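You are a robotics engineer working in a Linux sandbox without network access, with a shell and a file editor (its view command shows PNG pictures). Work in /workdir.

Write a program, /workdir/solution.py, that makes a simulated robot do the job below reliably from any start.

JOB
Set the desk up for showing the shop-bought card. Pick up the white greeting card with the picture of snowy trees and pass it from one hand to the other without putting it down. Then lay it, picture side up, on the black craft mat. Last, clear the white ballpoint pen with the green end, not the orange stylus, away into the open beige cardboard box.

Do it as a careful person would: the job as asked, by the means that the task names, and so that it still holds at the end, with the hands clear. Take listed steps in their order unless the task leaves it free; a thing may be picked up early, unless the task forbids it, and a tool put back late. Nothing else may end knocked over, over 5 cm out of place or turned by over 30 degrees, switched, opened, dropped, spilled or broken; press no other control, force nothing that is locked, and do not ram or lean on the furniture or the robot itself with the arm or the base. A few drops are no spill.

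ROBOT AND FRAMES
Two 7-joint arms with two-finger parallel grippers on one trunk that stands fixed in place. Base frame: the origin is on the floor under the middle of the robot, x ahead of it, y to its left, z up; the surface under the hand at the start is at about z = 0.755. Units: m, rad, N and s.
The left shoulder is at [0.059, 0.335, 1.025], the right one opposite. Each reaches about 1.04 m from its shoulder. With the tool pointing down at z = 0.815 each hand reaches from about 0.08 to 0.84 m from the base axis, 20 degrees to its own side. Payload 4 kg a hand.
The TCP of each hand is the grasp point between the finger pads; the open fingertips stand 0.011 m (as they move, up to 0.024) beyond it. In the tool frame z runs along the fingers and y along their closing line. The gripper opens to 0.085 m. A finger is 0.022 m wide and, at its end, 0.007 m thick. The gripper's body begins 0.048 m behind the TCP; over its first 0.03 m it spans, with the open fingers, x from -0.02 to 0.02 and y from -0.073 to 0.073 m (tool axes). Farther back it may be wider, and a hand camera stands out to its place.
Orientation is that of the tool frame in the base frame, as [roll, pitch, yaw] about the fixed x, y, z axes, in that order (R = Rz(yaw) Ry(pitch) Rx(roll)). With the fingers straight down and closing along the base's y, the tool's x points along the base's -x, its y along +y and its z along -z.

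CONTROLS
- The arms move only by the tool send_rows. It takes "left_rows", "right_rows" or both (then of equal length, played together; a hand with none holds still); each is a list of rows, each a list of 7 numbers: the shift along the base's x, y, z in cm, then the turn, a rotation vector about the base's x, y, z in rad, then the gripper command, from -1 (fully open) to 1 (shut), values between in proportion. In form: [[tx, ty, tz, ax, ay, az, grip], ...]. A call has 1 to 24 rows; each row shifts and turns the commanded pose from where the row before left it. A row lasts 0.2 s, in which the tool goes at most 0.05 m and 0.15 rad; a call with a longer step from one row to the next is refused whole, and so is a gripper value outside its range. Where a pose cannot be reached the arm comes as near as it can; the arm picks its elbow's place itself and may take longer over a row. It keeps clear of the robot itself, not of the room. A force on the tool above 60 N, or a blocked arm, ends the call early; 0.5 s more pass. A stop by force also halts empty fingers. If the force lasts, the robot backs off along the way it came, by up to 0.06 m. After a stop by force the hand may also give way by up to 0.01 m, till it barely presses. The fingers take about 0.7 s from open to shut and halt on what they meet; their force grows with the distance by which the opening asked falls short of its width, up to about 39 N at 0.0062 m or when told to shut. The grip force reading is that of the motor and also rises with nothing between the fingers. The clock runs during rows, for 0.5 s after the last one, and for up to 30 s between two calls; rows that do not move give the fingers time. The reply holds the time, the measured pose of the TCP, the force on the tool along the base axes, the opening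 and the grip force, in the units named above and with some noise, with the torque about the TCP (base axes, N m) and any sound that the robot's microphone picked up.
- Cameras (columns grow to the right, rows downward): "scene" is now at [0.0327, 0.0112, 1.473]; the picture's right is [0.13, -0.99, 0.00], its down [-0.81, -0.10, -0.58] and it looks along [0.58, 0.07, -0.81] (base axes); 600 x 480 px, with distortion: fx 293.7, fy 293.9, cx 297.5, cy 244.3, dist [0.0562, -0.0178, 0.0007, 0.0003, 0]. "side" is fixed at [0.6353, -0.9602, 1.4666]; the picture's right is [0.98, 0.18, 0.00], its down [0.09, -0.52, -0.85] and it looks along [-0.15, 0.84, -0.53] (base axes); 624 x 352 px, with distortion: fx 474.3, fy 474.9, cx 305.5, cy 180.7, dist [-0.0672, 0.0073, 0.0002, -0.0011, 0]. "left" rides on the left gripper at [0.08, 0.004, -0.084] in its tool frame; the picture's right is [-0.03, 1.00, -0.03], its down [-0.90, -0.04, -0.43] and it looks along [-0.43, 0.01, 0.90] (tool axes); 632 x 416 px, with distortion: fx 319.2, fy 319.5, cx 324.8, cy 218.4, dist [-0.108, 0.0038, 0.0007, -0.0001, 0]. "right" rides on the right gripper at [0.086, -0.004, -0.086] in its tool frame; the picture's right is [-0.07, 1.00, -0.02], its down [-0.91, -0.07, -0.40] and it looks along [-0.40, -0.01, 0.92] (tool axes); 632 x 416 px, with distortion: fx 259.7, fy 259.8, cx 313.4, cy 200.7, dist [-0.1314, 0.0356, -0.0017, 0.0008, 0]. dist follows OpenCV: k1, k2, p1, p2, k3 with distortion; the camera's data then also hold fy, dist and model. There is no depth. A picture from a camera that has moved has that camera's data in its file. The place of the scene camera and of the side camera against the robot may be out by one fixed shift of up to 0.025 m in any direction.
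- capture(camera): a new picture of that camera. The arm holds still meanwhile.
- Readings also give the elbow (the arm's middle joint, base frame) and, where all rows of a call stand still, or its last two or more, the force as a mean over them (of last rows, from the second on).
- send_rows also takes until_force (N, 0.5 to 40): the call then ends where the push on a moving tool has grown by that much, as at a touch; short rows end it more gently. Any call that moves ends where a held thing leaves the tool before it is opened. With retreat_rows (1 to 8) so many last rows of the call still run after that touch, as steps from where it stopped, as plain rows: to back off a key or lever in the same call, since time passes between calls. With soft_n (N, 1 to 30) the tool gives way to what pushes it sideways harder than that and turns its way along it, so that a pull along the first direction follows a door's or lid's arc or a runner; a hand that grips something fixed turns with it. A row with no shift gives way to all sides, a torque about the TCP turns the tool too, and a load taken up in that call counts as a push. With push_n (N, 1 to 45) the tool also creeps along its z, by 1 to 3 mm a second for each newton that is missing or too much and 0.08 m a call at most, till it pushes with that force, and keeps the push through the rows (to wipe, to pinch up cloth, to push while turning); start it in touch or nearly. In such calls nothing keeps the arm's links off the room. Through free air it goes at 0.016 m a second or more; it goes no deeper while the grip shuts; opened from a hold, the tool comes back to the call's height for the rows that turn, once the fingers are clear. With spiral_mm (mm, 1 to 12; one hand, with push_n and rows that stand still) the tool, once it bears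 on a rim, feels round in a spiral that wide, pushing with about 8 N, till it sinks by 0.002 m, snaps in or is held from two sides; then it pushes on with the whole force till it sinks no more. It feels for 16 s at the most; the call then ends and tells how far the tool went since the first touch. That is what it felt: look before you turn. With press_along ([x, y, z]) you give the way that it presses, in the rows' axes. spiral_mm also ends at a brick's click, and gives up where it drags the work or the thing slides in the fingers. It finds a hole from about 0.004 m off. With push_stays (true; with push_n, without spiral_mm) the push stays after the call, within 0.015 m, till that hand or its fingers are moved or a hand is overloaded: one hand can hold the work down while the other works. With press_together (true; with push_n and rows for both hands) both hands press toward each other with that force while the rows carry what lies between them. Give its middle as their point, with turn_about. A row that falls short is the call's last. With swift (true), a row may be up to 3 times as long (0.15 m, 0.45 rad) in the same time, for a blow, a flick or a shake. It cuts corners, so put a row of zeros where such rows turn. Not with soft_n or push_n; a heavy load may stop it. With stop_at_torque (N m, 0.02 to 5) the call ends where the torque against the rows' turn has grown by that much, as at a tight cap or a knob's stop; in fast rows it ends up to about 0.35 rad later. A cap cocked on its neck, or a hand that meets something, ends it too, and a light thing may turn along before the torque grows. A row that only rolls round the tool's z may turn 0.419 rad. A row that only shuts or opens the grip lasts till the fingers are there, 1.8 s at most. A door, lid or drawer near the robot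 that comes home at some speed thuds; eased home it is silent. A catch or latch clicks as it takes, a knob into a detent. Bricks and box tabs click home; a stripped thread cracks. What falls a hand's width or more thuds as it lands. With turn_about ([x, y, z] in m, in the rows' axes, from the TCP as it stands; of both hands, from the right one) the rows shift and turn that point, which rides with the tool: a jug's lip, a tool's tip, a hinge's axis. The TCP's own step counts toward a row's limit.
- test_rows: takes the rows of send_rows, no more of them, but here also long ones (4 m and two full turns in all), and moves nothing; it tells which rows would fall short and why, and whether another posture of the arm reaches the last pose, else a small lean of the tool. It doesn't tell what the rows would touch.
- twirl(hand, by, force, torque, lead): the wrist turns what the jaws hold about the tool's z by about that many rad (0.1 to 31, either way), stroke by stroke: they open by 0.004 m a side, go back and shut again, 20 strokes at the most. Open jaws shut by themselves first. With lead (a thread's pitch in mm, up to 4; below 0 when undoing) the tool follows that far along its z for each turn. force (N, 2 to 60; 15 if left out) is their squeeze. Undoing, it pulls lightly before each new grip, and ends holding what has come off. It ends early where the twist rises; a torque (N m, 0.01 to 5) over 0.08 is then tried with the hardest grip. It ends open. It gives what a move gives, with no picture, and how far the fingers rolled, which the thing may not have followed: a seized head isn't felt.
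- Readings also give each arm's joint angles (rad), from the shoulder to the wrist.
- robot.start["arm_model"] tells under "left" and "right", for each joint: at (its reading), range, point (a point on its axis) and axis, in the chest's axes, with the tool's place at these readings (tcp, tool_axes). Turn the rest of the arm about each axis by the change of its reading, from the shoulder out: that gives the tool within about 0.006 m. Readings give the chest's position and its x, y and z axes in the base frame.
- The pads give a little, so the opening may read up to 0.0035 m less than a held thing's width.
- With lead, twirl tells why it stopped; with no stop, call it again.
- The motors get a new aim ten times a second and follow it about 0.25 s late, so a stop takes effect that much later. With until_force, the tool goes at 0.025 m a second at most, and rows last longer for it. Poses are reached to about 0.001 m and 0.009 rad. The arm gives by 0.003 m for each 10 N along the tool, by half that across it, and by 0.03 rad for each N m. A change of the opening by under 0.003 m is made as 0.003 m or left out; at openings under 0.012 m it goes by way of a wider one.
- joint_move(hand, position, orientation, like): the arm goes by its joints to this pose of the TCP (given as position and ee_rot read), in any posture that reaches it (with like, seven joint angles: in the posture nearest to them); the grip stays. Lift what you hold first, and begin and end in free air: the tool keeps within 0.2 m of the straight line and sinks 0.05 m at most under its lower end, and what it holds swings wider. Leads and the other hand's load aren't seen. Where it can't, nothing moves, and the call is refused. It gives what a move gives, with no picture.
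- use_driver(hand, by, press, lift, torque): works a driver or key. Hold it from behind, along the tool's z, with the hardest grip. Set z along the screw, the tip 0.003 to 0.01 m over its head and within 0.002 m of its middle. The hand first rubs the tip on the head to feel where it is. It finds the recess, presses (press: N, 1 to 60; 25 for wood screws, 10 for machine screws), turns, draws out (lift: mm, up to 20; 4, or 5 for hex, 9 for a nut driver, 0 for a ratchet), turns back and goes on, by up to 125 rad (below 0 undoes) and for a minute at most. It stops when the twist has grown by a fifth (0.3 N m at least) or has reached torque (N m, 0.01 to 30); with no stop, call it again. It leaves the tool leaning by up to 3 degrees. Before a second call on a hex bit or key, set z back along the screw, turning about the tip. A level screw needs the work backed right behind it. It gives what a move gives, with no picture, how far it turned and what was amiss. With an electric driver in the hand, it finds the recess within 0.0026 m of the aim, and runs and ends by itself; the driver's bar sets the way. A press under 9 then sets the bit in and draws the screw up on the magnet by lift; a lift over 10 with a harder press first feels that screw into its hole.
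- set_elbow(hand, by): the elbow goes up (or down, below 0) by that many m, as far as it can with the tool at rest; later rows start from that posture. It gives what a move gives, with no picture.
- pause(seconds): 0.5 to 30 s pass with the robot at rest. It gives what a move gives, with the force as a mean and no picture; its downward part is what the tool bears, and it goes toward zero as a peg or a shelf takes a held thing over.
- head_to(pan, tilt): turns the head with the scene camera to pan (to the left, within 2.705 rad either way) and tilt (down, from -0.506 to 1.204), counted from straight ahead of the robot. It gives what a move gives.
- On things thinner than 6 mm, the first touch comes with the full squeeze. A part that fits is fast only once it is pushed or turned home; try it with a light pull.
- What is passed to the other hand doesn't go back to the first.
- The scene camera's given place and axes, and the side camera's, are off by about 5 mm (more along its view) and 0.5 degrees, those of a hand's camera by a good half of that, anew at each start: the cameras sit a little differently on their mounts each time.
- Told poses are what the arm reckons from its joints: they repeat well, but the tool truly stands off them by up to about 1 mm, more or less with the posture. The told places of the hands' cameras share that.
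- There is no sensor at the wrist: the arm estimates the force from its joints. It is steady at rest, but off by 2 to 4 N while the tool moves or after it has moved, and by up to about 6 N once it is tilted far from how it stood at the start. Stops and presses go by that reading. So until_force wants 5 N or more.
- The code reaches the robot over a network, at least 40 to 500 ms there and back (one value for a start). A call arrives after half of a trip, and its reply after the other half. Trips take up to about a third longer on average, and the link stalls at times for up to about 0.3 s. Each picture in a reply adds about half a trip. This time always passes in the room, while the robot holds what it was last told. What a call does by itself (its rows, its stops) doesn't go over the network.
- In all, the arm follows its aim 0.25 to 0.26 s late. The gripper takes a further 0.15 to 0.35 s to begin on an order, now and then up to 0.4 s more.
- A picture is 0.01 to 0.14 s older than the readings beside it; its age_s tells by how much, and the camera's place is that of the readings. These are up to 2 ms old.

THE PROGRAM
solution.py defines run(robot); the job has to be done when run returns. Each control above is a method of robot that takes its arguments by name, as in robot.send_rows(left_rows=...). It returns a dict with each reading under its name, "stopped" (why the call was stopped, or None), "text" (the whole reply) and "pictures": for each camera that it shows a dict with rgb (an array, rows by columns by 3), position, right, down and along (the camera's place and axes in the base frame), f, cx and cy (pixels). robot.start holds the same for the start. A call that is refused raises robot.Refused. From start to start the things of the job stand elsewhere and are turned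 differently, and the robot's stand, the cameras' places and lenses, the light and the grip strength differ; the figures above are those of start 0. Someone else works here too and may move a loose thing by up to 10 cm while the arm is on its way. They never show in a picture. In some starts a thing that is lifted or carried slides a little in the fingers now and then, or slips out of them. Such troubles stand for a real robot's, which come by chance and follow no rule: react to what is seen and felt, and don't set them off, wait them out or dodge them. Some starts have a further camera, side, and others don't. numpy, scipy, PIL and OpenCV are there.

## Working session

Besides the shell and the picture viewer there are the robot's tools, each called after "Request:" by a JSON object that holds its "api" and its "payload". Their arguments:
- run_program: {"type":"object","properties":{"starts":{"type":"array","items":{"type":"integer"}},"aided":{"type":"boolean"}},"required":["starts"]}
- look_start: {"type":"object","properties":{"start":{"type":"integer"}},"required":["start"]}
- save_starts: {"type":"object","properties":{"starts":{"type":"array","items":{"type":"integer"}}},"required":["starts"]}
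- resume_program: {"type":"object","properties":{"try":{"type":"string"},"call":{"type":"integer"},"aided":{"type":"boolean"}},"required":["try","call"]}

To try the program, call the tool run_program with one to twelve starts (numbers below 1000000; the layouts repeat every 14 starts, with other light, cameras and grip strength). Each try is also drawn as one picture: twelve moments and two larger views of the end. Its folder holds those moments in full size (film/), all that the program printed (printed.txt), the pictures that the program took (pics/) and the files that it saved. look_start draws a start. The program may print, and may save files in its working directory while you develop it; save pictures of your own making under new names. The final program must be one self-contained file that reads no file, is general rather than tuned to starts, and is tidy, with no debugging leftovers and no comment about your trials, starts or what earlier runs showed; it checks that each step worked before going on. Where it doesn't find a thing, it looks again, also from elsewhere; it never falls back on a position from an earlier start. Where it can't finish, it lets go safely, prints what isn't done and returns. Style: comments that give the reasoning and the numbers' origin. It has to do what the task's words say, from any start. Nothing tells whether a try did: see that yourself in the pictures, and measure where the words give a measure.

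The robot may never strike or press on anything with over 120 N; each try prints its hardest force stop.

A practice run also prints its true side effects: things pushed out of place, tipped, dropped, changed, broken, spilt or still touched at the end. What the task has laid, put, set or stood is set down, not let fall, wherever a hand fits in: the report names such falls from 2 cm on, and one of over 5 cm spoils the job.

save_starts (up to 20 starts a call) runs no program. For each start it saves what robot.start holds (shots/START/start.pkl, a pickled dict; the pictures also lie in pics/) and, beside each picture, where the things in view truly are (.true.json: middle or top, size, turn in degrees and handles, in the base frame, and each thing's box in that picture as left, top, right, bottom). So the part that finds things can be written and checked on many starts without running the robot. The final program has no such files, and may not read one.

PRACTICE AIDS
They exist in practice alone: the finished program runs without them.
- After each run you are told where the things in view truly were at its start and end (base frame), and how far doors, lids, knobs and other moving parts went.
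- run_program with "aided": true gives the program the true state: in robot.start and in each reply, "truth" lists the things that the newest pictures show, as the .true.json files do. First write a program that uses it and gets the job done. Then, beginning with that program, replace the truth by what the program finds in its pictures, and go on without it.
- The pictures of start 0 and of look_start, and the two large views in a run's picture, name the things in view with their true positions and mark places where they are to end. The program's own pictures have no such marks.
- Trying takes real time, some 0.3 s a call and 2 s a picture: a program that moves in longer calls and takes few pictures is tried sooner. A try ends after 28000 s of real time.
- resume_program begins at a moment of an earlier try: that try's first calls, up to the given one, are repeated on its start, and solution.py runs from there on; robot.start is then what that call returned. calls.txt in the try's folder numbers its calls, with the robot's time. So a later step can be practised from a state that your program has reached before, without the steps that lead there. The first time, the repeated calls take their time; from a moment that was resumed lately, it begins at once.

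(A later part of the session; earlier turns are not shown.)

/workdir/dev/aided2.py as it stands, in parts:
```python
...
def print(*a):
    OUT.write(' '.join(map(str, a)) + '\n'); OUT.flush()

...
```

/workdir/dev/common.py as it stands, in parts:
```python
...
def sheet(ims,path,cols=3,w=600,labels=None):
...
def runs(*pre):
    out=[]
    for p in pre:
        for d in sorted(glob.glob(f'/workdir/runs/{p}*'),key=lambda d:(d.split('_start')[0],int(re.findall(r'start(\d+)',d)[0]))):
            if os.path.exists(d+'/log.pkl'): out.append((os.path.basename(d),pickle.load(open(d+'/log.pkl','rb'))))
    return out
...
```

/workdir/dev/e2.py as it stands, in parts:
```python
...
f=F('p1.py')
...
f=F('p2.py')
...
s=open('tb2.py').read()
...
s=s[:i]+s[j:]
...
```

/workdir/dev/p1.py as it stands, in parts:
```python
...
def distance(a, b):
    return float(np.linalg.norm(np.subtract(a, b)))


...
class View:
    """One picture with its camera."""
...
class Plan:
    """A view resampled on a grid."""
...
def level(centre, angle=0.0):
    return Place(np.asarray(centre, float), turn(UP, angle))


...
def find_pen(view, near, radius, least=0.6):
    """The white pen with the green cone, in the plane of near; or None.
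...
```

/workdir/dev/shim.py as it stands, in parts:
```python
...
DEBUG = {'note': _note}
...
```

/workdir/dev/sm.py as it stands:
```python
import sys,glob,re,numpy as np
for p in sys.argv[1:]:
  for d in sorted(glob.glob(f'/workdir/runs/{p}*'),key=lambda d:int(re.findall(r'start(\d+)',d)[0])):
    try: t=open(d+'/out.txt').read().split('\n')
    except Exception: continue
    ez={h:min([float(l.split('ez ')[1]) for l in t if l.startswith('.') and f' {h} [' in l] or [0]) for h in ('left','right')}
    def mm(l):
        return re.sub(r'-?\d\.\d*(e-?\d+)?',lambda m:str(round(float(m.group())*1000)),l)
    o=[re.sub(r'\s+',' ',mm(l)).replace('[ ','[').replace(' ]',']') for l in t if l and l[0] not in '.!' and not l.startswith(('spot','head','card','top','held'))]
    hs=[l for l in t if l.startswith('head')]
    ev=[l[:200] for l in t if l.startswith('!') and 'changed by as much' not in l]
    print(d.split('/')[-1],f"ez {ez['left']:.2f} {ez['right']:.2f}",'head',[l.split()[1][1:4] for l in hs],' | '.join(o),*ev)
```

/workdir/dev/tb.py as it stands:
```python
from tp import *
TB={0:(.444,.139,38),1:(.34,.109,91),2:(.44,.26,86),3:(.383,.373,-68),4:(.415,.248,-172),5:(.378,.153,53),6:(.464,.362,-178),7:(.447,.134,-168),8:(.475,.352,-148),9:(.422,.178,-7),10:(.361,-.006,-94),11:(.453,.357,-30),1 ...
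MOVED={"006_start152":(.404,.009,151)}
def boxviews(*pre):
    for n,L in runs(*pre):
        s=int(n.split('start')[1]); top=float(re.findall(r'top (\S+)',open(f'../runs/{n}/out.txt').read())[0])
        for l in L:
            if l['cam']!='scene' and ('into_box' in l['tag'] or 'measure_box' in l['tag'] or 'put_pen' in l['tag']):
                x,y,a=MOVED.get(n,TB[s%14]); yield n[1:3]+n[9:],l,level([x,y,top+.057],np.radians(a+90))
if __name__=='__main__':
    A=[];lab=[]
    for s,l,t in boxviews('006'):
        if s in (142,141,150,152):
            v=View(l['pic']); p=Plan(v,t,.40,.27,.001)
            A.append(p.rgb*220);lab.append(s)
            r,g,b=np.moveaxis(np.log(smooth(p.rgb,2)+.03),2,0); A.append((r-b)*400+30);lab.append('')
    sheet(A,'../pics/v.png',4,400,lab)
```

Request:
{"api": "run_program", "payload": {"starts": [200,201,202,203,204,205,206,207,208,209,212,213]}}

```text
start 200: the program ran to its end; ended at 195 s after 81 calls; force stops 0; side effects: none; picture: runs/008_start200/film.png
truly, at the start (base frame, m): winter card middle [0.758, -0.113, 0.868], turned 61.0 degrees; craft mat middle [0.811, 0.201, 0.769], turned -83.0 degrees; ballpoint pen middle [0.606, 0.078, 0.773], turned 7.0 degrees; card box middle [0.415, 0.248, 0.796], turned -172.0 degrees; cover of the winter card middle [0.758, -0.113, 0.868], turned to -0.0 degrees (shut 0.0, open 170.0); pen pot middle [0.76, -0.118, 0.818], turned -89.0 degrees; paper sheet middle [0.663, 0.44, 0.77], its own corners [[0.627, 0.563, 0.768], [0.536, 0.458, 0.768], [0.699, 0.316, 0.771], [0.79, 0.422, 0.771]], 100% lying open; paper sheet middle [0.665, 0.445, 0.77], its own corners [[0.627, 0.568, 0.768], [0.538, 0.46, 0.768], [0.703, 0.322, 0.771], [0.793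, 0.429, 0.771]], 100% lying open; gift tag middle [0.792, 0.335, 0.776], turned -70.0 degrees; gift tag middle [0.809, 0.023, 0.777], turned -117.0 degrees
truly, at the end (base frame, m): craft mat middle [0.811, 0.201, 0.769], turned -83.0 degrees; ballpoint pen middle [0.42, 0.252, 0.776], turned 9.0 degrees; card box middle [0.415, 0.248, 0.796], turned -172.0 degrees; paper sheet middle [0.665, 0.445, 0.77], its own corners [[0.627, 0.568, 0.768], [0.538, 0.46, 0.768], [0.703, 0.322, 0.771], [0.793, 0.429, 0.771]], 100% lying open; paper sheet middle [0.663, 0.44, 0.77], its own corners [[0.627, 0.563, 0.768], [0.536, 0.458, 0.768], [0.699, 0.316, 0.771], [0.79, 0.422, 0.771]], 100% lying open
truly, parts that move: cover of the winter card turns from 0 (shut) to 170 (open) degrees: -0 at the start, -0 to -0 on the way, -0 at the end; press crank turns from 0 (shut) to 1800 (open) degrees: 0 at the start, 0 to 0 on the way, 0 at the end; press cover plate turns from 0 (shut) to 108 (open) degrees: 0 at the start, 0 to 0 on the way, 0 at the end; press bed slides from 0 (shut) to 250 (open) mm: 0 at the start, 0 to 0 on the way, 0 at the end; pen button slides from 0 (shut) to 4 (open) mm: -0 at the start, -0 to -0 on the way, -0 at the end
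The job is done.

start 201: the program ran to its end; ended at 179 s after 79 calls; force stops 0; side effects: none; picture: runs/008_start201/film.png
truly, at the start (base frame, m): winter card middle [0.664, -0.265, 0.846], turned -99.0 degrees; craft mat middle [0.769, 0.026, 0.756], turned -93.0 degrees; ballpoint pen middle [0.545, -0.059, 0.759], turned -3.0 degrees; card box middle [0.378, 0.153, 0.786], turned 53.0 degrees; cover of the winter card middle [0.664, -0.265, 0.846], turned to -0.0 degrees (shut 0.0, open 170.0); pen pot middle [0.664, -0.265, 0.8], turned -99.0 degrees; gift tag middle [0.735, -0.149, 0.763], turned -127.0 degrees; paper sheet middle [0.665, 0.288, 0.756], its own corners [[0.652, 0.415, 0.754], [0.543, 0.328, 0.754], [0.679, 0.16, 0.757], [0.787, 0.247, 0.757]], 100% lying open; paper sheet middle [0.668, 0.292, 0.756], its own corners [[0.652, 0.419, 0.755], [0.545, 0.33, 0.755], [0.684, 0.164, 0.758], [0.791, 0.254, 0.758]], 100% lying open; gift tag middle [0.817, -0.126, 0.761], turned -134.0 degrees
truly, at the end (base frame, m): craft mat middle [0.769, 0.026, 0.756], turned -93.0 degrees; ballpoint pen middle [0.379, 0.15, 0.763], turned -127.0 degrees; card box middle [0.378, 0.153, 0.786], turned 53.0 degrees; press cover plate middle [0.731, -0.662, 0.797], turned to 0.0 degrees (shut 0.0, open 108.0); press bed middle [0.733, -0.661, 0.789], slid to 0.0 (shut 0.0, open 0.25); pen pot middle [0.664, -0.265, 0.8], turned -99.0 degrees; paper sheet middle [0.668, 0.292, 0.756], its own corners [[0.652, 0.419, 0.755], [0.545, 0.33, 0.755], [0.684, 0.164, 0.758], [0.791, 0.254, 0.758]], 100% lying open; paper sheet middle [0.665, 0.288, 0.756], its own corners [[0.652, 0.415, 0.754], [0.543, 0.328, 0.754], [0.679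, 0.16, 0.757], [0.787, 0.247, 0.757]], 100% lying open
truly, parts that move: cover of the winter card turns from 0 (shut) to 170 (open) degrees: -0 at the start, -0 to -0 on the way, -0 at the end; press cover plate turns from 0 (shut) to 108 (open) degrees: 0 at the start, 0 to 0 on the way, 0 at the end; press bed slides from 0 (shut) to 250 (open) mm: 0 at the start, 0 to 0 on the way, 0 at the end; floating hinge of the press cover slides from 0 (shut) to 1 (open) mm: -0.3 at the start, -0.3 to -0.3 on the way, -0.3 at the end; press crank turns from 0 (shut) to 1800 (open) degrees: 0 at the start, 0 to 0 on the way, 0 at the end; press roller turns from 0 (shut) to 360 (open) degrees: -0 at the start, -0 to -0 on the way, -0 at the end; pen button slides from 0 (shut) to 4 (open) mm: -0 at the start, -0 to -0 on the way, -0 at the end
The job is done.

start 202: the program ran to its end; ended at 179 s after 79 calls; force stops 0; side effects: none; picture: runs/008_start202/film.png
truly, at the start (base frame, m): winter card middle [0.642, -0.308, 0.861], turned -103.0 degrees; craft mat middle [0.763, -0.026, 0.758], turned -96.0 degrees; ballpoint pen middle [0.535, -0.099, 0.761], turned -6.0 degrees; card box middle [0.464, 0.362, 0.787], turned -178.0 degrees; cover of the winter card middle [0.642, -0.308, 0.862], turned to -0.0 degrees (shut 0.0, open 170.0); pen pot middle [0.64, -0.308, 0.809], turned -90.0 degrees; gift tag middle [0.72, -0.199, 0.766], turned -130.0 degrees; paper sheet middle [0.672, 0.24, 0.758], its own corners [[0.665, 0.369, 0.757], [0.552, 0.287, 0.757], [0.679, 0.112, 0.76], [0.792, 0.194, 0.76]], 100% lying open; paper sheet middle [0.675, 0.245, 0.759], its own corners [[0.666, 0.373, 0.757], [0.554, 0.288, 0.757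], [0.685, 0.116, 0.76], [0.796, 0.201, 0.76]], 100% lying open
truly, at the end (base frame, m): craft mat middle [0.763, -0.026, 0.758], turned -96.0 degrees; ballpoint pen middle [0.468, 0.361, 0.765], turned 2.0 degrees; card box middle [0.464, 0.362, 0.787], turned -178.0 degrees; pen pot middle [0.64, -0.308, 0.809], turned -90.0 degrees; press bed middle [0.693, -0.711, 0.791], slid to 0.0 (shut 0.0, open 0.25)
truly, parts that move: cover of the winter card turns from 0 (shut) to 170 (open) degrees: -0 at the start, -0 to -0 on the way, -0 at the end; press cover plate turns from 0 (shut) to 108 (open) degrees: 0 at the start, 0 to 0 on the way, 0 at the end; press bed slides from 0 (shut) to 250 (open) mm: 0 at the start, 0 to 0 on the way, 0 at the end; press crank turns from 0 (shut) to 1800 (open) degrees: 0 at the start, 0 to 0 on the way, 0 at the end; press roller turns from 0 (shut) to 360 (open) degrees: -0 at the start, -0 to -0 on the way, -0 at the end; roller bearings slides from 0 (shut) to 3 (open) mm: -0 at the start, -0 to -0 on the way, -0 at the end; pen button slides from 0 (shut) to 4 (open) mm: -0 at the start, -0 to -0 on the way, -0 at the end
The job is done.

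start 203: the program ran to its end; ended at 155 s after 79 calls; force stops 0; side effects: none; picture: runs/008_start203/film.png
truly, at the start (base frame, m): winter card middle [0.676, -0.275, 0.865], turned 51.0 degrees; craft mat middle [0.8, 0.027, 0.762], turned -94.0 degrees; ballpoint pen middle [0.576, -0.056, 0.765], turned -4.0 degrees; card box middle [0.447, 0.134, 0.792], turned -168.0 degrees; paper sheet middle [0.698, 0.289, 0.762], its own corners [[0.685, 0.417, 0.761], [0.576, 0.331, 0.761], [0.71, 0.161, 0.764], [0.82, 0.248, 0.764]], 100% lying open; paper sheet middle [0.701, 0.294, 0.763], its own corners [[0.686, 0.421, 0.761], [0.578, 0.332, 0.761], [0.716, 0.166, 0.764], [0.824, 0.255, 0.764]], 100% lying open
truly, at the end (base frame, m): craft mat middle [0.8, 0.027, 0.762], turned -94.0 degrees; ballpoint pen middle [0.454, 0.12, 0.769], turned -167.0 degrees; card box middle [0.447, 0.134, 0.792], turned -168.0 degrees; press cover plate middle [0.757, -0.661, 0.803], turned to 0.0 degrees (shut 0.0, open 108.0); press bed middle [0.759, -0.66, 0.795], slid to 0.0 (shut 0.0, open 0.25); pen pot middle [0.678, -0.27, 0.813], turned -95.0 degrees; paper sheet middle [0.701, 0.294, 0.763], its own corners [[0.686, 0.421, 0.761], [0.578, 0.332, 0.761], [0.716, 0.166, 0.764], [0.824, 0.255, 0.764]], 100% lying open; paper sheet middle [0.698, 0.289, 0.762], its own corners [[0.685, 0.417, 0.761], [0.576, 0.331, 0.761], [0.71, 0.161, 0.764], [0.82, 0.248, 0.764]], 100% lying open
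truly, parts that move: cover of the winter card turns from 0 (shut) to 170 (open) degrees: -0 at the start, -0 to -0 on the way, -0 at the end; press cover plate turns from 0 (shut) to 108 (open) degrees: 0 at the start, 0 to 0 on the way, 0 at the end; press bed slides from 0 (shut) to 250 (open) mm: 0 at the start, 0 to 0 on the way, 0 at the end; press crank turns from 0 (shut) to 1800 (open) degrees: 0 at the start, 0 to 0 on the way, 0 at the end; press roller turns from 0 (shut) to 360 (open) degrees: -0 at the start, -0 to -0 on the way, -0 at the end; pen button slides from 0 (shut) to 4 (open) mm: -0 at the start, -0 to -0 on the way, -0 at the end
The job is done.

start 204: the program ran to its end; ended at 182 s after 88 calls; force stops 0; side effects: none; picture: runs/008_start204/film.png
truly, at the start (base frame, m): winter card middle [0.744, -0.19, 0.869], turned -84.0 degrees; craft mat middle [0.84, 0.105, 0.769], turned -91.0 degrees; ballpoint pen middle [0.621, 0.01, 0.772], turned -1.0 degrees; card box middle [0.475, 0.352, 0.797], turned -148.0 degrees; cover of the winter card middle [0.744, -0.19, 0.87], turned to -0.0 degrees (shut 0.0, open 170.0); pen pot middle [0.745, -0.194, 0.818], turned -89.0 degrees; paper sheet middle [0.724, 0.361, 0.769], its own corners [[0.705, 0.488, 0.767], [0.6, 0.395, 0.767], [0.743, 0.234, 0.77], [0.848, 0.327, 0.77]], 100% lying open; paper sheet middle [0.727, 0.366, 0.769], its own corners [[0.705, 0.492, 0.768], [0.602, 0.397, 0.768], [0.749, 0.239, 0.771], [0.852, 0.334, 0.771]], 100% lying open; gift tag middle [0.815, -0.072, 0.776], turned -124.0 degrees
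truly, at the end (base frame, m): craft mat middle [0.841, 0.105, 0.769], turned -91.0 degrees; ballpoint pen middle [0.471, 0.343, 0.776], turned -149.0 degrees; card box middle [0.475, 0.352, 0.797], turned -148.0 degrees; paper sheet middle [0.727, 0.366, 0.769], its own corners [[0.705, 0.492, 0.768], [0.602, 0.397, 0.768], [0.749, 0.239, 0.771], [0.852, 0.334, 0.771]], 100% lying open; paper sheet middle [0.724, 0.361, 0.769], its own corners [[0.705, 0.488, 0.767], [0.6, 0.395, 0.767], [0.743, 0.234, 0.77], [0.848, 0.327, 0.77]], 100% lying open
truly, parts that move: cover of the winter card turns from 0 (shut) to 170 (open) degrees: -0 at the start, -0 to -0 on the way, -0 at the end; press crank turns from 0 (shut) to 1800 (open) degrees: 0 at the start, 0 to 0 on the way, 0 at the end; press cover plate turns from 0 (shut) to 108 (open) degrees: 0 at the start, 0 to 0 on the way, 0 at the end; press bed slides from 0 (shut) to 250 (open) mm: 0 at the start, 0 to 0 on the way, 0 at the end; press roller turns from 0 (shut) to 360 (open) degrees: -0 at the start, -0 to -0 on the way, -0 at the end; pen button slides from 0 (shut) to 4 (open) mm: -0 at the start, -0 to -0 on the way, -0 at the end
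The job is done.

start 205: the program ran to its end; ended at 187 s after 86 calls; force stops 0; side effects: none; picture: runs/008_start205/film.png
truly, at the start (base frame, m): winter card middle [0.766, -0.074, 0.847], turned -73.0 degrees; craft mat middle [0.823, 0.237, 0.757], turned -83.0 degrees; ballpoint pen middle [0.618, 0.114, 0.76], turned 7.0 degrees; card box middle [0.422, 0.178, 0.786], turned -7.0 degrees; cover of the winter card middle [0.766, -0.074, 0.848], turned to -0.0 degrees (shut 0.0, open 170.0); pen pot middle [0.766, -0.074, 0.801], turned -73.0 degrees
truly, at the end (base frame, m): craft mat middle [0.824, 0.237, 0.757], turned -83.0 degrees; ballpoint pen middle [0.428, 0.184, 0.765], turned -6.0 degrees; card box middle [0.422, 0.178, 0.786], turned -7.0 degrees; paper sheet middle [0.674, 0.476, 0.757], its own corners [[0.638, 0.599, 0.756], [0.547, 0.493, 0.756], [0.71, 0.352, 0.759], [0.802, 0.458, 0.759]], 100% lying open; paper sheet middle [0.677, 0.48, 0.758], its own corners [[0.638, 0.603, 0.756], [0.549, 0.495, 0.756], [0.715, 0.358, 0.759], [0.804, 0.465, 0.759]], 100% lying open
truly, parts that move: cover of the winter card turns from 0 (shut) to 170 (open) degrees: -0 at the start, -0 to -0 on the way, -0 at the end; press crank turns from 0 (shut) to 1800 (open) degrees: 0 at the start, 0 to 0 on the way, 0 at the end; press cover plate turns from 0 (shut) to 108 (open) degrees: 0 at the start, 0 to 0 on the way, 0 at the end; press bed slides from 0 (shut) to 250 (open) mm: 0 at the start, 0 to 0 on the way, 0 at the end; press roller turns from 0 (shut) to 360 (open) degrees: -0 at the start, -0 to -0 on the way, -0 at the end; pen button slides from 0 (shut) to 4 (open) mm: -0 at the start, -0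 to -0 on the way, -0 at the end
The job is done.

start 206: the program ran to its end; ended at 195 s after 79 calls; force stops 0; side effects: none; picture: runs/008_start206/film.png
truly, at the start (base frame, m): winter card middle [0.668, -0.218, 0.846], turned -109.0 degrees; craft mat middle [0.761, 0.091, 0.753], turned -90.0 degrees; ballpoint pen middle [0.542, -0.005, 0.756], turned 0.0 degrees; card box middle [0.361, -0.006, 0.784], turned -94.0 degrees; cover of the winter card middle [0.668, -0.218, 0.847], turned to -0.0 degrees (shut 0.0, open 170.0); paper sheet middle [0.643, 0.347, 0.754], its own corners [[0.622, 0.474, 0.752], [0.519, 0.38, 0.752], [0.663, 0.22, 0.755], [0.767, 0.313, 0.755]], 100% lying open; paper sheet middle [0.645, 0.351, 0.754], its own corners [[0.622, 0.478, 0.752], [0.521, 0.382, 0.752], [0.668, 0.225, 0.755], [0.77, 0.321, 0.755]], 100% lying open; gift tag middle [0.757, 0.227, 0.76], turned -76.0 degrees; pen pot middle [0.668, -0.218, 0.799], turned -109.0 degrees; gift tag middle [0.832, 0.156, 0.76], turned -70.0 degrees; gift tag middle [0.736, -0.085, 0.761], turned -124.0 degrees; gift tag middle [0.849, 0.118, 0.764], turned -67.0 degrees; gift tag middle [0.845, 0.009, 0.764], turned -126.0 degrees; gift tag middle [0.853, 0.045, 0.762], turned -107.0 degrees
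truly, at the end (base frame, m): craft mat middle [0.761, 0.091, 0.753], turned -90.0 degrees; ballpoint pen middle [0.361, -0.004, 0.761], turned -93.0 degrees; card box middle [0.361, -0.006, 0.784], turned -94.0 degrees; paper sheet middle [0.645, 0.351, 0.754], its own corners [[0.622, 0.478, 0.752], [0.521, 0.382, 0.752], [0.668, 0.225, 0.755], [0.77, 0.321, 0.755]], 100% lying open; paper sheet middle [0.643, 0.347, 0.754], its own corners [[0.622, 0.474, 0.752], [0.519, 0.38, 0.752], [0.663, 0.22, 0.755], [0.767, 0.313, 0.755]], 100% lying open; press cover plate middle [0.761, -0.598, 0.794], turned to 0.0 degrees (shut 0.0, open 108.0); press bed middle [0.763, -0.597, 0.786], slid to 0.0 (shut 0.0, open 0.25); floating hinge of the press cover middle [0.763, -0.663, 0.794], slid to -0.0003 (shut 0.0, open 0.001)
truly, parts that move: cover of the winter card turns from 0 (shut) to 170 (open) degrees: -0 at the start, -0 to -0 on the way, -0 at the end; press cover plate turns from 0 (shut) to 108 (open) degrees: 0 at the start, 0 to 0 on the way, 0 at the end; press bed slides from 0 (shut) to 250 (open) mm: 0 at the start, 0 to 0 on the way, 0 at the end; press crank turns from 0 (shut) to 1800 (open) degrees: 0 at the start, 0 to 0 on the way, 0 at the end; roller bearings slides from 0 (shut) to 3 (open) mm: -0 at the start, -0 to -0 on the way, -0 at the end; press roller turns from 0 (shut) to 360 (open) degrees: -0 at the start, -0 to -0 on the way, -0 at the end; pen button slides from 0 (shut) to 4 (open) mm: -0 at the start, -0 to -0 on the way, -0 at the end; floating hinge of the press cover slides from 0 (shut) to 1 (open) mm: -0.3 at the start, -0.3 to -0.3 on the way, -0.3 at the end
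The job is done.

start 207: the program ran to its end; ended at 180 s after 83 calls; force stops 0; side effects: none; picture: runs/008_start207/film.png
truly, at the start (base frame, m): winter card middle [0.721, -0.216, 0.855], turned -92.0 degrees; craft mat middle [0.825, 0.08, 0.764], turned -88.0 degrees; ballpoint pen middle [0.61, -0.023, 0.767], turned 2.0 degrees; card box middle [0.452, 0.357, 0.793], turned -30.0 degrees
truly, at the end (base frame, m): craft mat middle [0.825, 0.08, 0.764], turned -88.0 degrees; ballpoint pen middle [0.458, 0.36, 0.771], turned -30.0 degrees; card box middle [0.453, 0.357, 0.793], turned -30.0 degrees; paper sheet middle [0.702, 0.337, 0.765], its own corners [[0.675, 0.463, 0.763], [0.576, 0.364, 0.763], [0.729, 0.211, 0.766], [0.827, 0.31, 0.766]], 100% lying open; paper sheet middle [0.699, 0.332, 0.765], its own corners [[0.675, 0.458, 0.763], [0.574, 0.362, 0.763], [0.723, 0.206, 0.766], [0.824, 0.303, 0.766]], 100% lying open
truly, parts that move: cover of the winter card turns from 0 (shut) to 170 (open) degrees: -0 at the start, -0 to -0 on the way, -0 at the end; press crank turns from 0 (shut) to 1800 (open) degrees: 0 at the start, 0 to 0 on the way, 0 at the end; press cover plate turns from 0 (shut) to 108 (open) degrees: 0 at the start, 0 to 0 on the way, 0 at the end; press bed slides from 0 (shut) to 250 (open) mm: 0 at the start, 0 to 0 on the way, 0 at the end; press roller turns from 0 (shut) to 360 (open) degrees: -0 at the start, -0 to -0 on the way, -0 at the end; pen button slides from 0 (shut) to 4 (open) mm: -0 at the start, -0 to -0 on the way, -0 at the end
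The job is done.

start 208: the program ran to its end; ended at 645 s after 285 calls; force stops 0; side effects: none; picture: runs/008_start208/film.png
truly, at the start (base frame, m): craft mat middle [0.803, 0.1, 0.755], turned -89.0 degrees; ballpoint pen middle [0.587, -0.003, 0.758], turned 1.0 degrees; card box middle [0.434, 0.066, 0.784], turned 152.0 degrees
truly, at the end (base frame, m): craft mat middle [0.803, 0.1, 0.755], turned -89.0 degrees; ballpoint pen middle [0.587, -0.003, 0.758], turned 1.0 degrees; card box middle [0.439, -0.022, 0.784], turned 152.0 degrees; paper sheet middle [0.68, 0.357, 0.755], its own corners [[0.653, 0.482, 0.754], [0.554, 0.384, 0.754], [0.706, 0.231, 0.757], [0.805, 0.329, 0.757]], 100% lying open; paper sheet middle [0.677, 0.352, 0.755], its own corners [[0.653, 0.478, 0.753], [0.552, 0.382, 0.753], [0.701, 0.226, 0.756], [0.802, 0.322, 0.756]], 100% lying open
truly, parts that move: cover of the winter card turns from 0 (shut) to 170 (open) degrees: -0 at the start, -0 to -0 on the way, -0 at the end; press crank turns from 0 (shut) to 1800 (open) degrees: 0 at the start, 0 to 0 on the way, 0 at the end; press cover plate turns from 0 (shut) to 108 (open) degrees: 0 at the start, 0 to 0 on the way, 0 at the end; press bed slides from 0 (shut) to 250 (open) mm: 0 at the start, 0 to 0 on the way, 0 at the end; roller bearings slides from 0 (shut) to 3 (open) mm: -0 at the start, -0 to -0 on the way, -0 at the end; press roller turns from 0 (shut) to 360 (open) degrees: -0 at the start, -0 to -0 on the way, -0 at the end; pen button slides from 0 (shut) to 4 (open) mm: -0 at the start, -0 to -0 on the way, -0 at the end
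Setback: the pen did not show from close by.
Setback: the left hand fell short of [0.746 0.119 1.03 ].
Setback: the pen was not found.
Setback: the pen was not found.
Setback: the left hand fell short of [0.746 0.119 1.03 ].
Setback: the pen was not found.
Setback: the pen was not found.
Setback: the pen was not found.
Setback: the pen was not found.
Setback: the pen was not found.
Not done: put the pen in the box.

start 209: the program ran to its end; ended at 191 s after 79 calls; force stops 0; side effects: none; picture: runs/008_start209/film.png
truly, at the start (base frame, m): winter card middle [0.699, -0.101, 0.841], turned -88.0 degrees; craft mat middle [0.76, 0.201, 0.751], turned -85.0 degrees; ballpoint pen middle [0.551, 0.084, 0.754], turned 5.0 degrees; card box middle [0.365, 0.486, 0.78], turned -162.0 degrees; paper sheet middle [0.619, 0.444, 0.751], its own corners [[0.587, 0.569, 0.75], [0.492, 0.466, 0.75], [0.651, 0.32, 0.753], [0.745, 0.423, 0.753]], 100% lying open; paper sheet middle [0.621, 0.449, 0.752], its own corners [[0.587, 0.573, 0.75], [0.494, 0.468, 0.75], [0.656, 0.325, 0.753], [0.748, 0.43, 0.753]], 100% lying open; press cover plate middle [0.823, -0.485, 0.792], turned to 0.0 degrees (shut 0.0, open 108.0); press bed middle [0.825, -0.484, 0.784], slid to 0.0 (shut 0.0, open 0.25)
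truly, at the end (base frame, m): craft mat middle [0.76, 0.201, 0.751], turned -85.0 degrees; ballpoint pen middle [0.362, 0.485, 0.758], turned -162.0 degrees; card box middle [0.365, 0.486, 0.78], turned -162.0 degrees; paper sheet middle [0.621, 0.449, 0.752], its own corners [[0.587, 0.573, 0.75], [0.494, 0.468, 0.75], [0.656, 0.325, 0.753], [0.748, 0.43, 0.753]], 100% lying open; paper sheet middle [0.619, 0.444, 0.751], its own corners [[0.587, 0.569, 0.75], [0.492, 0.466, 0.75], [0.651, 0.32, 0.753], [0.745, 0.423, 0.753]], 100% lying open
truly, parts that move: press cover plate turns from 0 (shut) to 108 (open) degrees: 0 at the start, 0 to 0 on the way, 0 at the end; press bed slides from 0 (shut) to 250 (open) mm: 0 at the start, 0 to 0 on the way, 0 at the end; cover of the winter card turns from 0 (shut) to 170 (open) degrees: -0 at the start, -0 to -0 on the way, -0 at the end; press crank turns from 0 (shut) to 1800 (open) degrees: 0 at the start, 0 to 0 on the way, 0 at the end; press roller turns from 0 (shut) to 360 (open) degrees: -0 at the start, -0 to -0 on the way, -0 at the end; pen button slides from 0 (shut) to 4 (open) mm: -0 at the start, -0 to -0 on the way, -0 at the end
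The job is done.

start 212: the program ran to its end; ended at 155 s after 79 calls; force stops 0; side effects: none; picture: runs/008_start212/film.png
truly, at the start (base frame, m): winter card middle [0.704, -0.205, 0.857], turned -79.0 degrees; craft mat middle [0.806, 0.09, 0.759], turned -93.0 degrees; ballpoint pen middle [0.583, 0.005, 0.762], turned -3.0 degrees; card box middle [0.44, 0.26, 0.786], turned 86.0 degrees
truly, at the end (base frame, m): craft mat middle [0.806, 0.09, 0.759], turned -93.0 degrees; ballpoint pen middle [0.447, 0.256, 0.766], turned -95.0 degrees; card box middle [0.44, 0.26, 0.786], turned 86.0 degrees; press cover plate middle [0.771, -0.598, 0.8], turned to 0.0 degrees (shut 0.0, open 108.0); press bed middle [0.773, -0.597, 0.792], slid to 0.0 (shut 0.0, open 0.25); paper sheet middle [0.704, 0.356, 0.76], its own corners [[0.688, 0.484, 0.758], [0.581, 0.393, 0.758], [0.721, 0.229, 0.761], [0.827, 0.319, 0.761]], 100% lying open; paper sheet middle [0.701, 0.352, 0.759], its own corners [[0.687, 0.48, 0.758], [0.579, 0.392, 0.758], [0.715, 0.224, 0.761], [0.823, 0.312, 0.761]], 100% lying open
truly, parts that move: press cover plate turns from 0 (shut) to 108 (open) degrees: 0 at the start, 0 to 0 on the way, 0 at the end; press bed slides from 0 (shut) to 250 (open) mm: 0 at the start, 0 to 0 on the way, 0 at the end; cover of the winter card turns from 0 (shut) to 170 (open) degrees: -0 at the start, -0 to -0 on the way, -0 at the end; press crank turns from 0 (shut) to 1800 (open) degrees: 0 at the start, 0 to 0 on the way, 0 at the end; roller bearings slides from 0 (shut) to 3 (open) mm: -0 at the start, -0 to -0 on the way, -0 at the end; press roller turns from 0 (shut) to 360 (open) degrees: -0 at the start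, -0 to -0 on the way, -0 at the end; pen button slides from 0 (shut) to 4 (open) mm: -0 at the start, -0 to -0 on the way, -0 at the end
The job is done.

start 213: the program ran to its end; ended at 180 s after 79 calls; force stops 0; side effects: none; picture: runs/008_start213/film.png
truly, at the start (base frame, m): winter card middle [0.658, -0.266, 0.849], turned -87.0 degrees; craft mat middle [0.765, 0.036, 0.753], turned -92.0 degrees; ballpoint pen middle [0.543, -0.052, 0.756], turned -2.0 degrees; card box middle [0.383, 0.373, 0.781], turned -68.0 degrees
truly, at the end (base frame, m): winter card middle [0.698, 0.018, 0.755], turned -91.0 degrees; craft mat middle [0.765, 0.036, 0.753], turned -92.0 degrees; ballpoint pen middle [0.385, 0.37, 0.76], turned -68.0 degrees; card box middle [0.383, 0.373, 0.781], turned -68.0 degrees; press cover plate middle [0.739, -0.653, 0.794], turned to 0.0 degrees (shut 0.0, open 108.0); press bed middle [0.741, -0.652, 0.786], slid to 0.0 (shut 0.0, open 0.25); pen pot middle [0.661, -0.271, 0.8], turned -83.0 degrees; paper sheet middle [0.66, 0.3, 0.754], its own corners [[0.641, 0.428, 0.752], [0.536, 0.336, 0.752], [0.678, 0.173, 0.755], [0.783, 0.265, 0.755]], 100% lying open; paper sheet middle [0.657, 0.296, 0.753], its own corners [[0.641, 0.423, 0.752], [0.534, 0.334, 0.752], [0.672, 0.168, 0.755], [0.779, 0.258, 0.755]], 100% lying open
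truly, parts that move: cover of the winter card turns from 0 (shut) to 170 (open) degrees: -0 at the start, -0 to -0 on the way, -0 at the end; press cover plate turns from 0 (shut) to 108 (open) degrees: 0 at the start, 0 to 0 on the way, 0 at the end; press bed slides from 0 (shut) to 250 (open) mm: 0 at the start, 0 to 0 on the way, 0 at the end; press crank turns from 0 (shut) to 1800 (open) degrees: 0 at the start, 0 to 0 on the way, 0 at the end; press roller turns from 0 (shut) to 360 (open) degrees: -0 at the start, -0 to -0 on the way, -0 at the end; pen button slides from 0 (shut) to 4 (open) mm: -0 at the start, -0 to -0 on the way, -0 at the end
The job is done.
```

```bash
cd /workdir/dev && python3 sm.py 008
```

```text
008_start200 ez 1.20 1.18 head ['.91', '.91', '.78'] stayed [692 0 0] | laid [-1 -5 2] 1000 | pen [608 78 773] [250, 910] | pen [609 78 773] [770, 770] | box [424 255 828] 736 | box [418 252 828] 670 | stayed [523 0 0] | slid 2 115 | box [416 254 828] 794 | pen in [422 251 777] [0, 910]
008_start201 ez 1.18 1.16 head ['.92', '.92', '.81'] stayed [640 0 0] | laid [0 -6 3] 1000 | pen [546 -58 758] [370, 890] | pen [547 -58 758] [0, 750] | box [382 150 814] 656 | stayed [763 0 0] | slid 2 119 | box [380 151 814] 703 | pen in [379 151 762] [910]
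008_start202 ez 1.18 1.18 head ['.91', '.91', '.79'] stayed [665 0 0] | laid [-1 -4 2] 1000 | pen [534 -102 762] [910, 910] | pen [534 -102 762] [690, 770] | box [465 363 817] 734 | stayed [642 0 0] | slid 4 122 | box [463 363 817] 768 | pen in [467 359 766] [770, 890]
008_start203 ez 1.18 1.17 head ['.90', '.90', '.78'] stayed [625 0 0] | laid [-1 -6 2] 1000 | pen [571 -59 765] [880, 880] | pen [571 -57 765] [0, 750] | box [455 123 821] 520 | stayed [629 -2 -2] | slid 0 60 | box [453 130 821] 680 | pen in [460 123 769] [900]
008_start204 ez 1.15 1.15 head ['.88', '.88', '.77'] stayed [563 0 0] | laid [0 -3 0] 1000 | pen [623 7 772] [270, 880] | pen [624 6 772] [350, 770] | box [469 348 828] 640 | box [472 347 828] 655 | stayed [507 -2 0] | slid 0 105 | box [472 350 828] 700 | pen in [467 345 776] [0, 880]
008_start205 ez 1.16 1.12 head ['.85', '.85', '.73'] stayed [564 0 0] | laid [-1 -7 1] 982 | pen [618 114 761] [0, 890] | pen [618 114 761] [0, 750] | box [428 185 816] 642 | stayed [402 2 2] | slid 0 103 | box [428 183 816] 764 | pen in [428 185 765] [910]
008_start206 ez 1.17 1.14 head ['.92', '.92', '.85'] stayed [643 0 0] | laid [0 -7 0] 1000 | pen [538 -9 756] [440, 890] | pen [539 -9 756] [0, 780] | box [358 -2 811] 636 | stayed [688 0 0] | slid 2 98 | box [360 -2 811] 732 | pen in [355 1 760] [0, 880]
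008_start207 ez 1.17 1.16 head ['.88', '.88', '.76'] stayed [624 0 0] | laid [0 -4 0] 1000 | pen [614 -23 768] [0, 920] | pen [614 -23 768] [0, 780] | box [462 360 823] 669 | box [457 361 823] 598 | stayed [561 0 0] | slid 0 67 | box [459 360 823] 726 | pen in [461 360 772] [0, 900]
008_start208 ez 1.18 1.14 head ['.92', '.92', '.82'] stayed [576 0 0] | laid [0 -6 2] 1000 | pen [583 -2 757] [0, 880] | pen None [260, 550] | SETBACK the pen did not show from close by | SETBACK the left hand fell short of [746 119 1030] | SETBACK the pen was not found | SETBACK the pen was not found | SETBACK the left hand fell short of [746 119 1030] | SETBACK the pen was not found | SETBACK the pen was not found | SETBACK the pen was not found | SETBACK the pen was not found | SETBACK the pen was not found
008_start209 ez 1.18 1.14 head ['.87', '.87', '.75'] stayed [542 0 0] | laid [1 -5 0] 1000 | pen [552 81 754] [0, 880] | pen [553 79 754] [0, 760] | box [363 488 810] 577 | stayed [458 0 0] | slid 2 130 | box [363 488 810] 652 | pen in [360 489 758] [0, 850]
008_start212 ez 1.15 1.14 head ['.91', '.91', '.80'] stayed [614 0 0] | laid [0 -5 0] 1000 | pen [584 0 762] [0, 890] | pen [584 1 762] [0, 770] | box [442 259 818] 556 | stayed [663 0 0] | slid 0 110 | box [442 259 818] 646 | pen in [441 256 766] [900]
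008_start213 ez 1.18 1.15 head ['.91', '.91', '.82'] stayed [618 0 0] | laid [1 -4 1] 1000 | pen [544 -53 756] [240, 900] | pen [544 -54 756] [300, 760] | box [383 372 812] 613 | stayed [441 0 0] | slid 2 126 | box [387 373 812] 670 | pen in [382 369 760] [0, 860]
```

```bash
cd /workdir/dev && cat > v7.py <<'E'
from tb import *
L=log('008_start208'); i=[k for k,l in enumerate(L) if 'measure_pen' in l['tag']][0]
S=L[i-1:i+11]
sheet([l['pic']['rgb'] for l in S],'../pics/v.png',3,520,[f"{l['n']} {l['cam']}" for l in S])
E
python3 v7.py; grep -n "SETBACK" -B3 ../runs/008_start208/out.txt | head -12 | cut -c1-220
```

```text
55-. 56 118.9 measure_pen/pick_pen send_rows left [0.5823, -0.0037, 0.8852] w 0.0504 0.0851 F [0.8, 1.5, 0.2] q [0.675, 0.876, 0.25, 1.03, -0.199, 1.258, -2.044] ez 1.2929
56-. 57 122.0 measure_pen/pick_pen send_rows left [0.5818, -0.0029, 0.8219] w 0.0504 0.0851 F [0.4, 2.0, 0.3] q [0.675, 0.942, 0.241, 1.108, -0.215, 1.117, -2.03] ez 1.271
57-pen None [0.26, 0.55]
58:SETBACK the pen did not show from close by
--
71-. 77 164.9 look_at/search send_rows left [0.4662, 0.3696, 1.0304] w 0.0851 0.0851 F [0.5, 1.5, 0.6] q [-0.178, 0.182, -0.012, 1.719, -0.096, 1.133, -0.841] ez 1.4392
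72-. 79 170.0 park/search joint_move left [0.4502, 0.5297, 1.0495] w 0.0851 0.0851 F [0.8, 2.1, 0.3] q [-0.651, 0.204, 0.216, 1.759, -0.618, 1.154, 0.065] ez 1.4361
73-. 80 174.0 look_at/search send_rows left [0.741, 0.1262, 1.03] w 0.0851 0.0851 F [0.1, 2.3, 0.1] q [0.276, 1.114, 0.166, 0.04, -0.202, 1.843, -1.333] ez 1.2102
74:SETBACK the left hand fell short of [0.746 0.119 1.03 ]
--
89-. 104 231.8 park/search joint_move right [0.4502, -0.5307, 1.0497] w 0.0851 0.0851 F [-1.8, 2.2, 0.7] q [-0.684, 0.208, 0.18, 1.752, -0.611, 1.157, 0.058] ez 1.4358
90-. 105 234.1 look_at/search send_rows left [0.3479, 0.6582, 1.0063] w 0.0851 0.0851 F [-0.6, 1.6, 0.5] q [-0.922, 0.361, 0.33, 1.662, -0.574, 1.285, 0.398] ez 1.4181
```

View /workdir/pics/v.png

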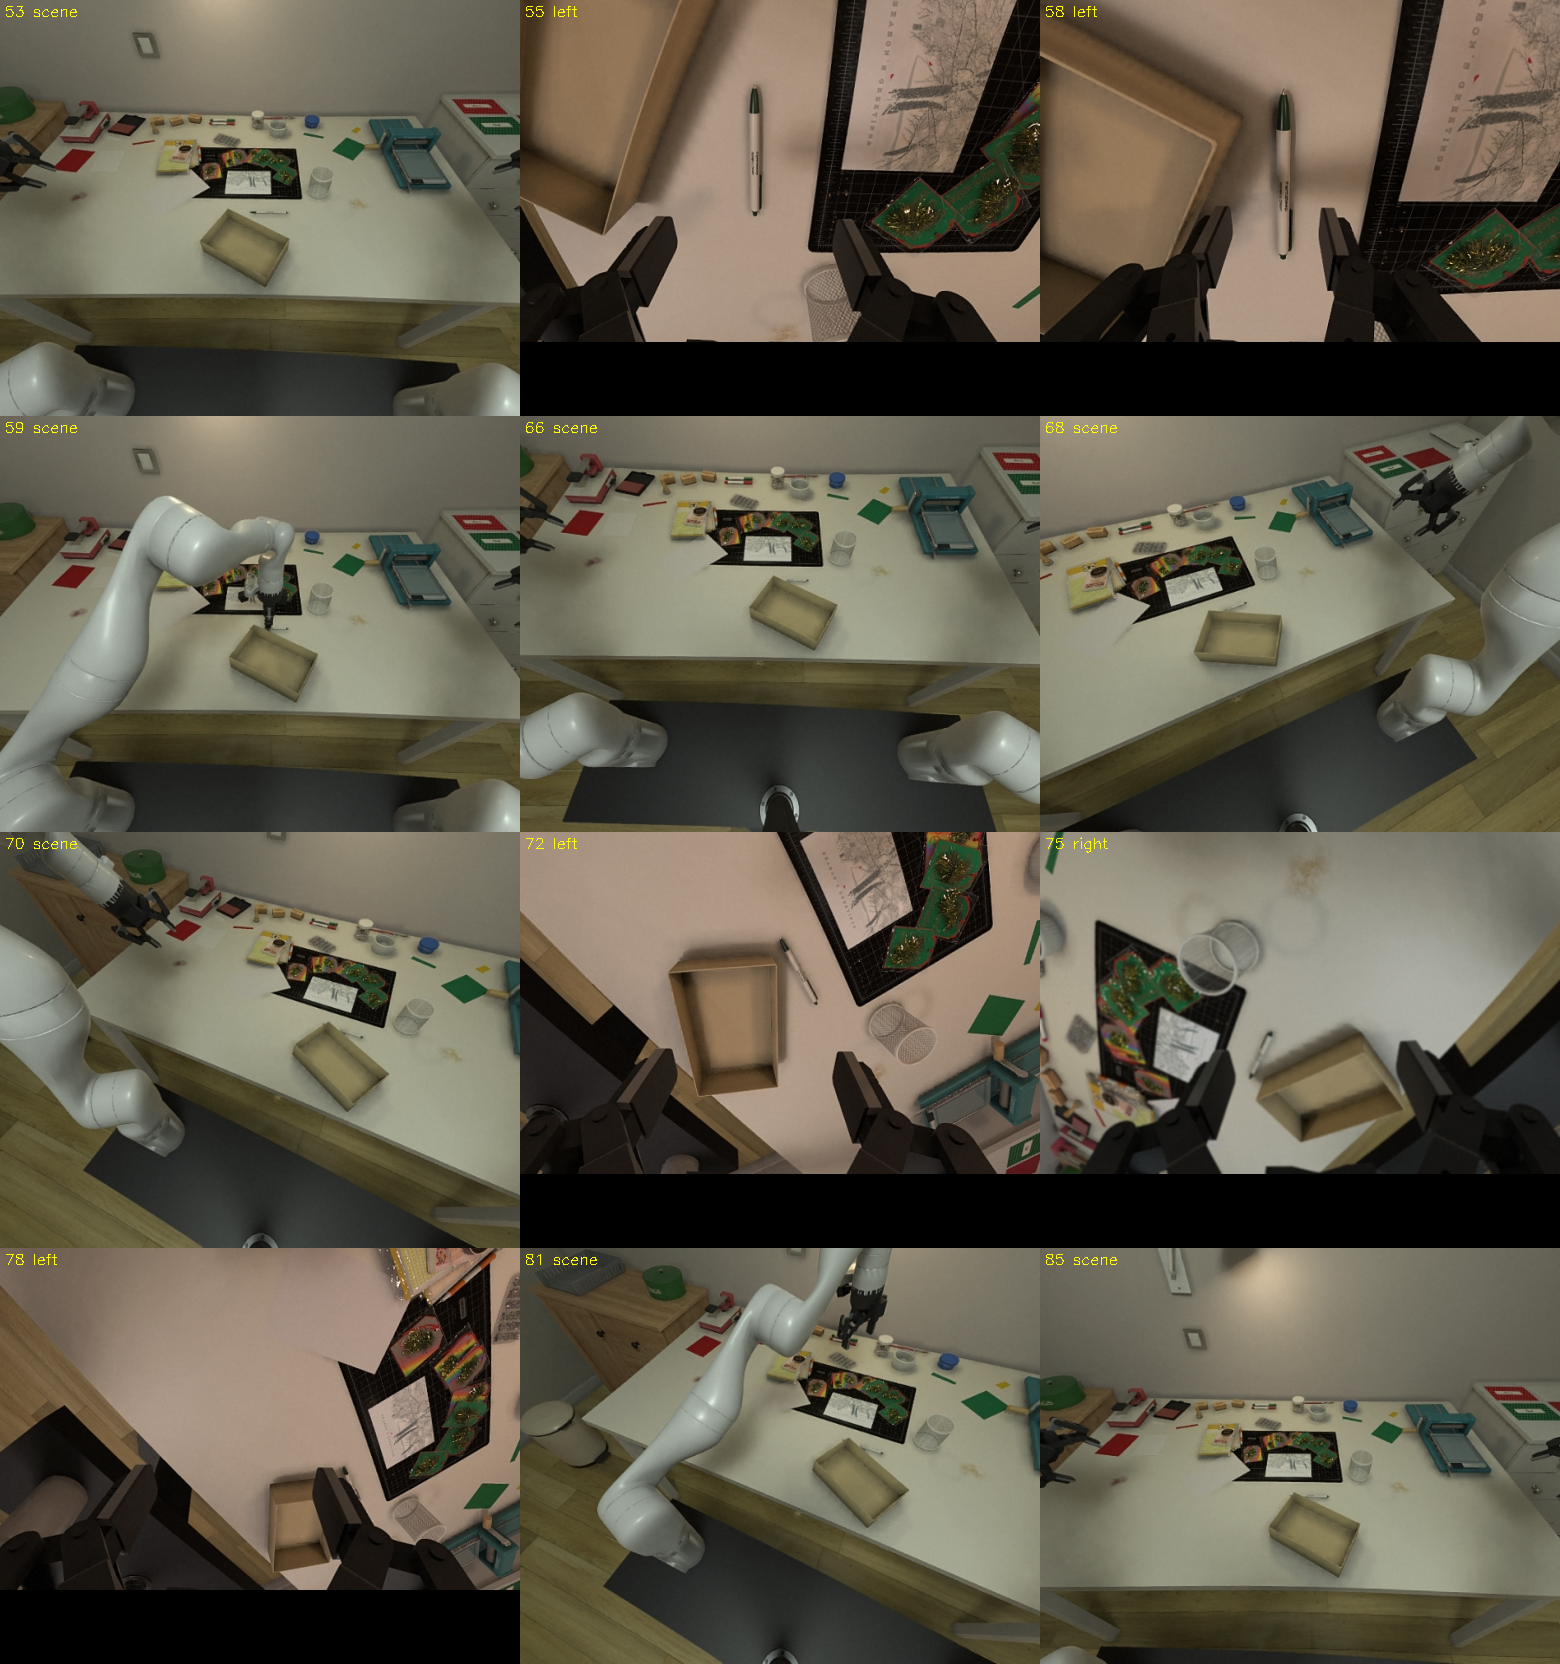

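```bash
cd /workdir/dev && grep -h "held shift" ../runs/00[4-8]*/out.txt | python3 -c "
import sys,re,numpy as np
A=np.array([[float(x) for x in re.findall(r'-?\d+\.\d*(?:e-?\d+)?',l)] for l in sys.stdin]);print(len(A));print(np.round(np.percentile(A,[0,5,50,95,100],axis=0),4))"
cat > tpen.py <<'E'
from tb import *
from multiprocessing import Pool
cv2.setNumThreads(1)
D=[]
for n,L in runs(*(os.environ.get('R','005 006 007 008').split())):
    t=open(f'../runs/{n}/out.txt').read(); f=lambda s:np.array([float(x) for x in s.split()])
    pens=[f(x) for x in re.findall(r'\npen \[(.*?)\]',t)]; pin=[f(x) for x in re.findall(r'\npen in \[(.*?)\]',t)]
    if not pens: continue
    k=0
    for l in L:
        tag=l['tag']
        if 'measure_pen' in tag and distance(l['state']['left_position'][:2],pens[-1][:2])<.05: D.append((n,'near' if l['state']['left_position'][2]-pens[-1][2]<.1 else 'high',l,pens[-1]))
        elif tag=='search/pick_pen':
            k+=1
            if k<26 and (l['cam']!='scene' or k==1): D.append((n,'scene' if l['cam']=='scene' else 'sweep',l,pens[-1]))
        elif pin and l is [x for x in L if x['cam']!='scene'][-1]: D.append((n,'in',l,pin[-1]))
def one(i):
    n,k,l,t=D[i]; v=View(l['pic']); DEBUG['pens']=[]; t0=time.time()
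    find_pen(v,*((level([.33,0,t[2]]),.62) if k in('scene','sweep') else (level(t),.2)))
    good=max([(x[0],distance(x[2],t)) for x in DEBUG['pens'] if distance(x[2],t)<.04],default=(0,0)); bad=max([(x[0],tuple(np.round(x[2][:2],2).tolist())) for x in DEBUG['pens'] if distance(x[2],t)>=.04],default=(0,0))
    return good,bad,time.time()-t0
if __name__=='__main__':
    with Pool(2) as P: O=P.map(one,range(len(D)))
    for k in ('scene','sweep','high','near','in'):
        o=[(x,d) for x,d in zip(O,D) if d[1]==k]
        if not o: continue
        g=sorted(x[0][0] for x,d in o)
        print(k,len(o),'true',g if k=='sweep' else g[:6],'med',np.median(g),'err',round(max(x[0][1] for x,d in o)*1e3),'false',sorted([x[1] for x,d in o],key=lambda b:-b[0])[:5],'t',round(max(x[2] for x,d in o),1))
E
time python3 tpen.py
```

```text
84
[[-7.4000e-03 -9.3000e-03 -3.8000e-03 -1.1214e+00  7.5350e-01]
 [-5.0000e-03 -6.8000e-03 -2.7000e-03 -7.5120e-01  8.0270e-01]
 [-0.0000e+00 -3.0000e-04  0.0000e+00  6.1800e-02  9.0100e-01]
 [ 4.9000e-03  7.4000e-03  4.0000e-04  8.9480e-01  9.3970e-01]
 [ 7.5000e-03  8.2000e-03  3.0000e-03  2.7087e+00  9.4570e-01]]
scene 38 true [0, 0, 0, 0, 0, 0] med 0.88 err 29 false [(0.59, (0.83, 0.33)), (0.59, (0.86, 0.23)), (0.58, (0.87, 0.27)), (0.56, (0.91, 0.15)), (0.52, (0.85, 0.09))] t 2.1
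high 30 true [0.85, 0.86, 0.86, 0.87, 0.87, 0.88] med 0.89 err 2 false [(0.44, (0.71, -0.0)), (0.44, (0.74, -0.17)), (0.37, (0.76, -0.21)), (0.36, (0.82, -0.21)), (0.32, (0.76, -0.14))] t 0.9
near 30 true [0.51, 0.71, 0.73, 0.75, 0.75, 0.75] med 0.76 err 36 false [(0.47, (0.8, -0.22)), (0.35, (0.59, -0.04)), (0.35, (0.66, -0.08)), (0.34, (0.54, -0.15)), (0.31, (0.49, -0.19))] t 0.8
in 28 true [0.79, 0.85, 0.86, 0.87, 0.88, 0.88] med 0.9 err 1 false [(0.37, (0.7, -0.0)), (0.16, (0.34, 0.07)), (0.14, (0.3, 0.23)), (0.0, (0.23, 0.11)), (0.0, (0.2, 0.29))] t 0.4
real	0m49.733s
user	1m28.688s
sys	0m1.497s
```

```bash
cd /workdir/dev && cat > v8.py <<'E'
from tpen import *
A=[];lab=[]
for i,d in enumerate(D):
    if d[1]=='scene':
        x=one(i)
        if x[0][0]<.8 or x[0][1]>.025:
            print(d[0],d[2]['n'],x[:2],d[3]); A.append(Plan(View(d[2]['pic']),level(d[3],np.pi/2),.26,.12,.001).rgb*220); lab.append(d[0])
print({l['tag'] for l in log('008_start208')})
sheet(A,'../pics/v.png',4,300,lab)
E
python3 v8.py
```

```text
005_start3002 45 ((0.91, 0.0252101248514735), (0.49, (0.76, 0.12))) [ 0.5315 -0.1044  0.761 ]
005_start7006 45 ((0, 0), (0.45, (0.87, 0.08))) [ 0.533  -0.1008  0.7612]
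006_start143 48 ((0, 0), (0.43, (0.73, 0.22))) [ 0.543  -0.0575  0.7572]
006_start147 48 ((0, 0), (0.34, (0.85, 0.2))) [ 0.5735 -0.0555  0.7653]
006_start149 48 ((0, 0), (0.43, (0.82, 0.46))) [0.6153 0.1103 0.7603]
006_start151 48 ((0, 0), (0.3, (0.84, 0.14))) [ 0.6102 -0.0302  0.7684]
007_start158 55 ((0, 0), (0.46, (0.69, 0.35))) [0.6077 0.0748 0.7731]
007_start161 55 ((0.91, 0.029213273936748316), (0.41, (0.76, -0.62))) [ 0.5759 -0.0597  0.7656]
008_start202 53 ((0.88, 0.026818449405331585), (0.4, (0.84, 0.2))) [ 0.5344 -0.1022  0.7619]
008_start204 53 ((0, 0), (0.44, (0.7, 0.05))) [0.6242 0.0063 0.7722]
008_start205 53 ((0, 0), (0.34, (0.77, 0.37))) [0.6185 0.1136 0.761 ]
008_start207 53 ((0, 0), (0.42, (0.91, -0.32))) [ 0.6136 -0.0227  0.768 ]
{'look_at/pass_card', 'search/survey', 'search/locate_box', 'do/run', 'lay_card/do', 'look_at/search', 'card_from_head/pick_card', 'seen/measure_pen', 'search/pick_card', 'look_at/check_card', 'look_at/lay_card', 'search/pick_pen', 'look_at/measure_card'}
```

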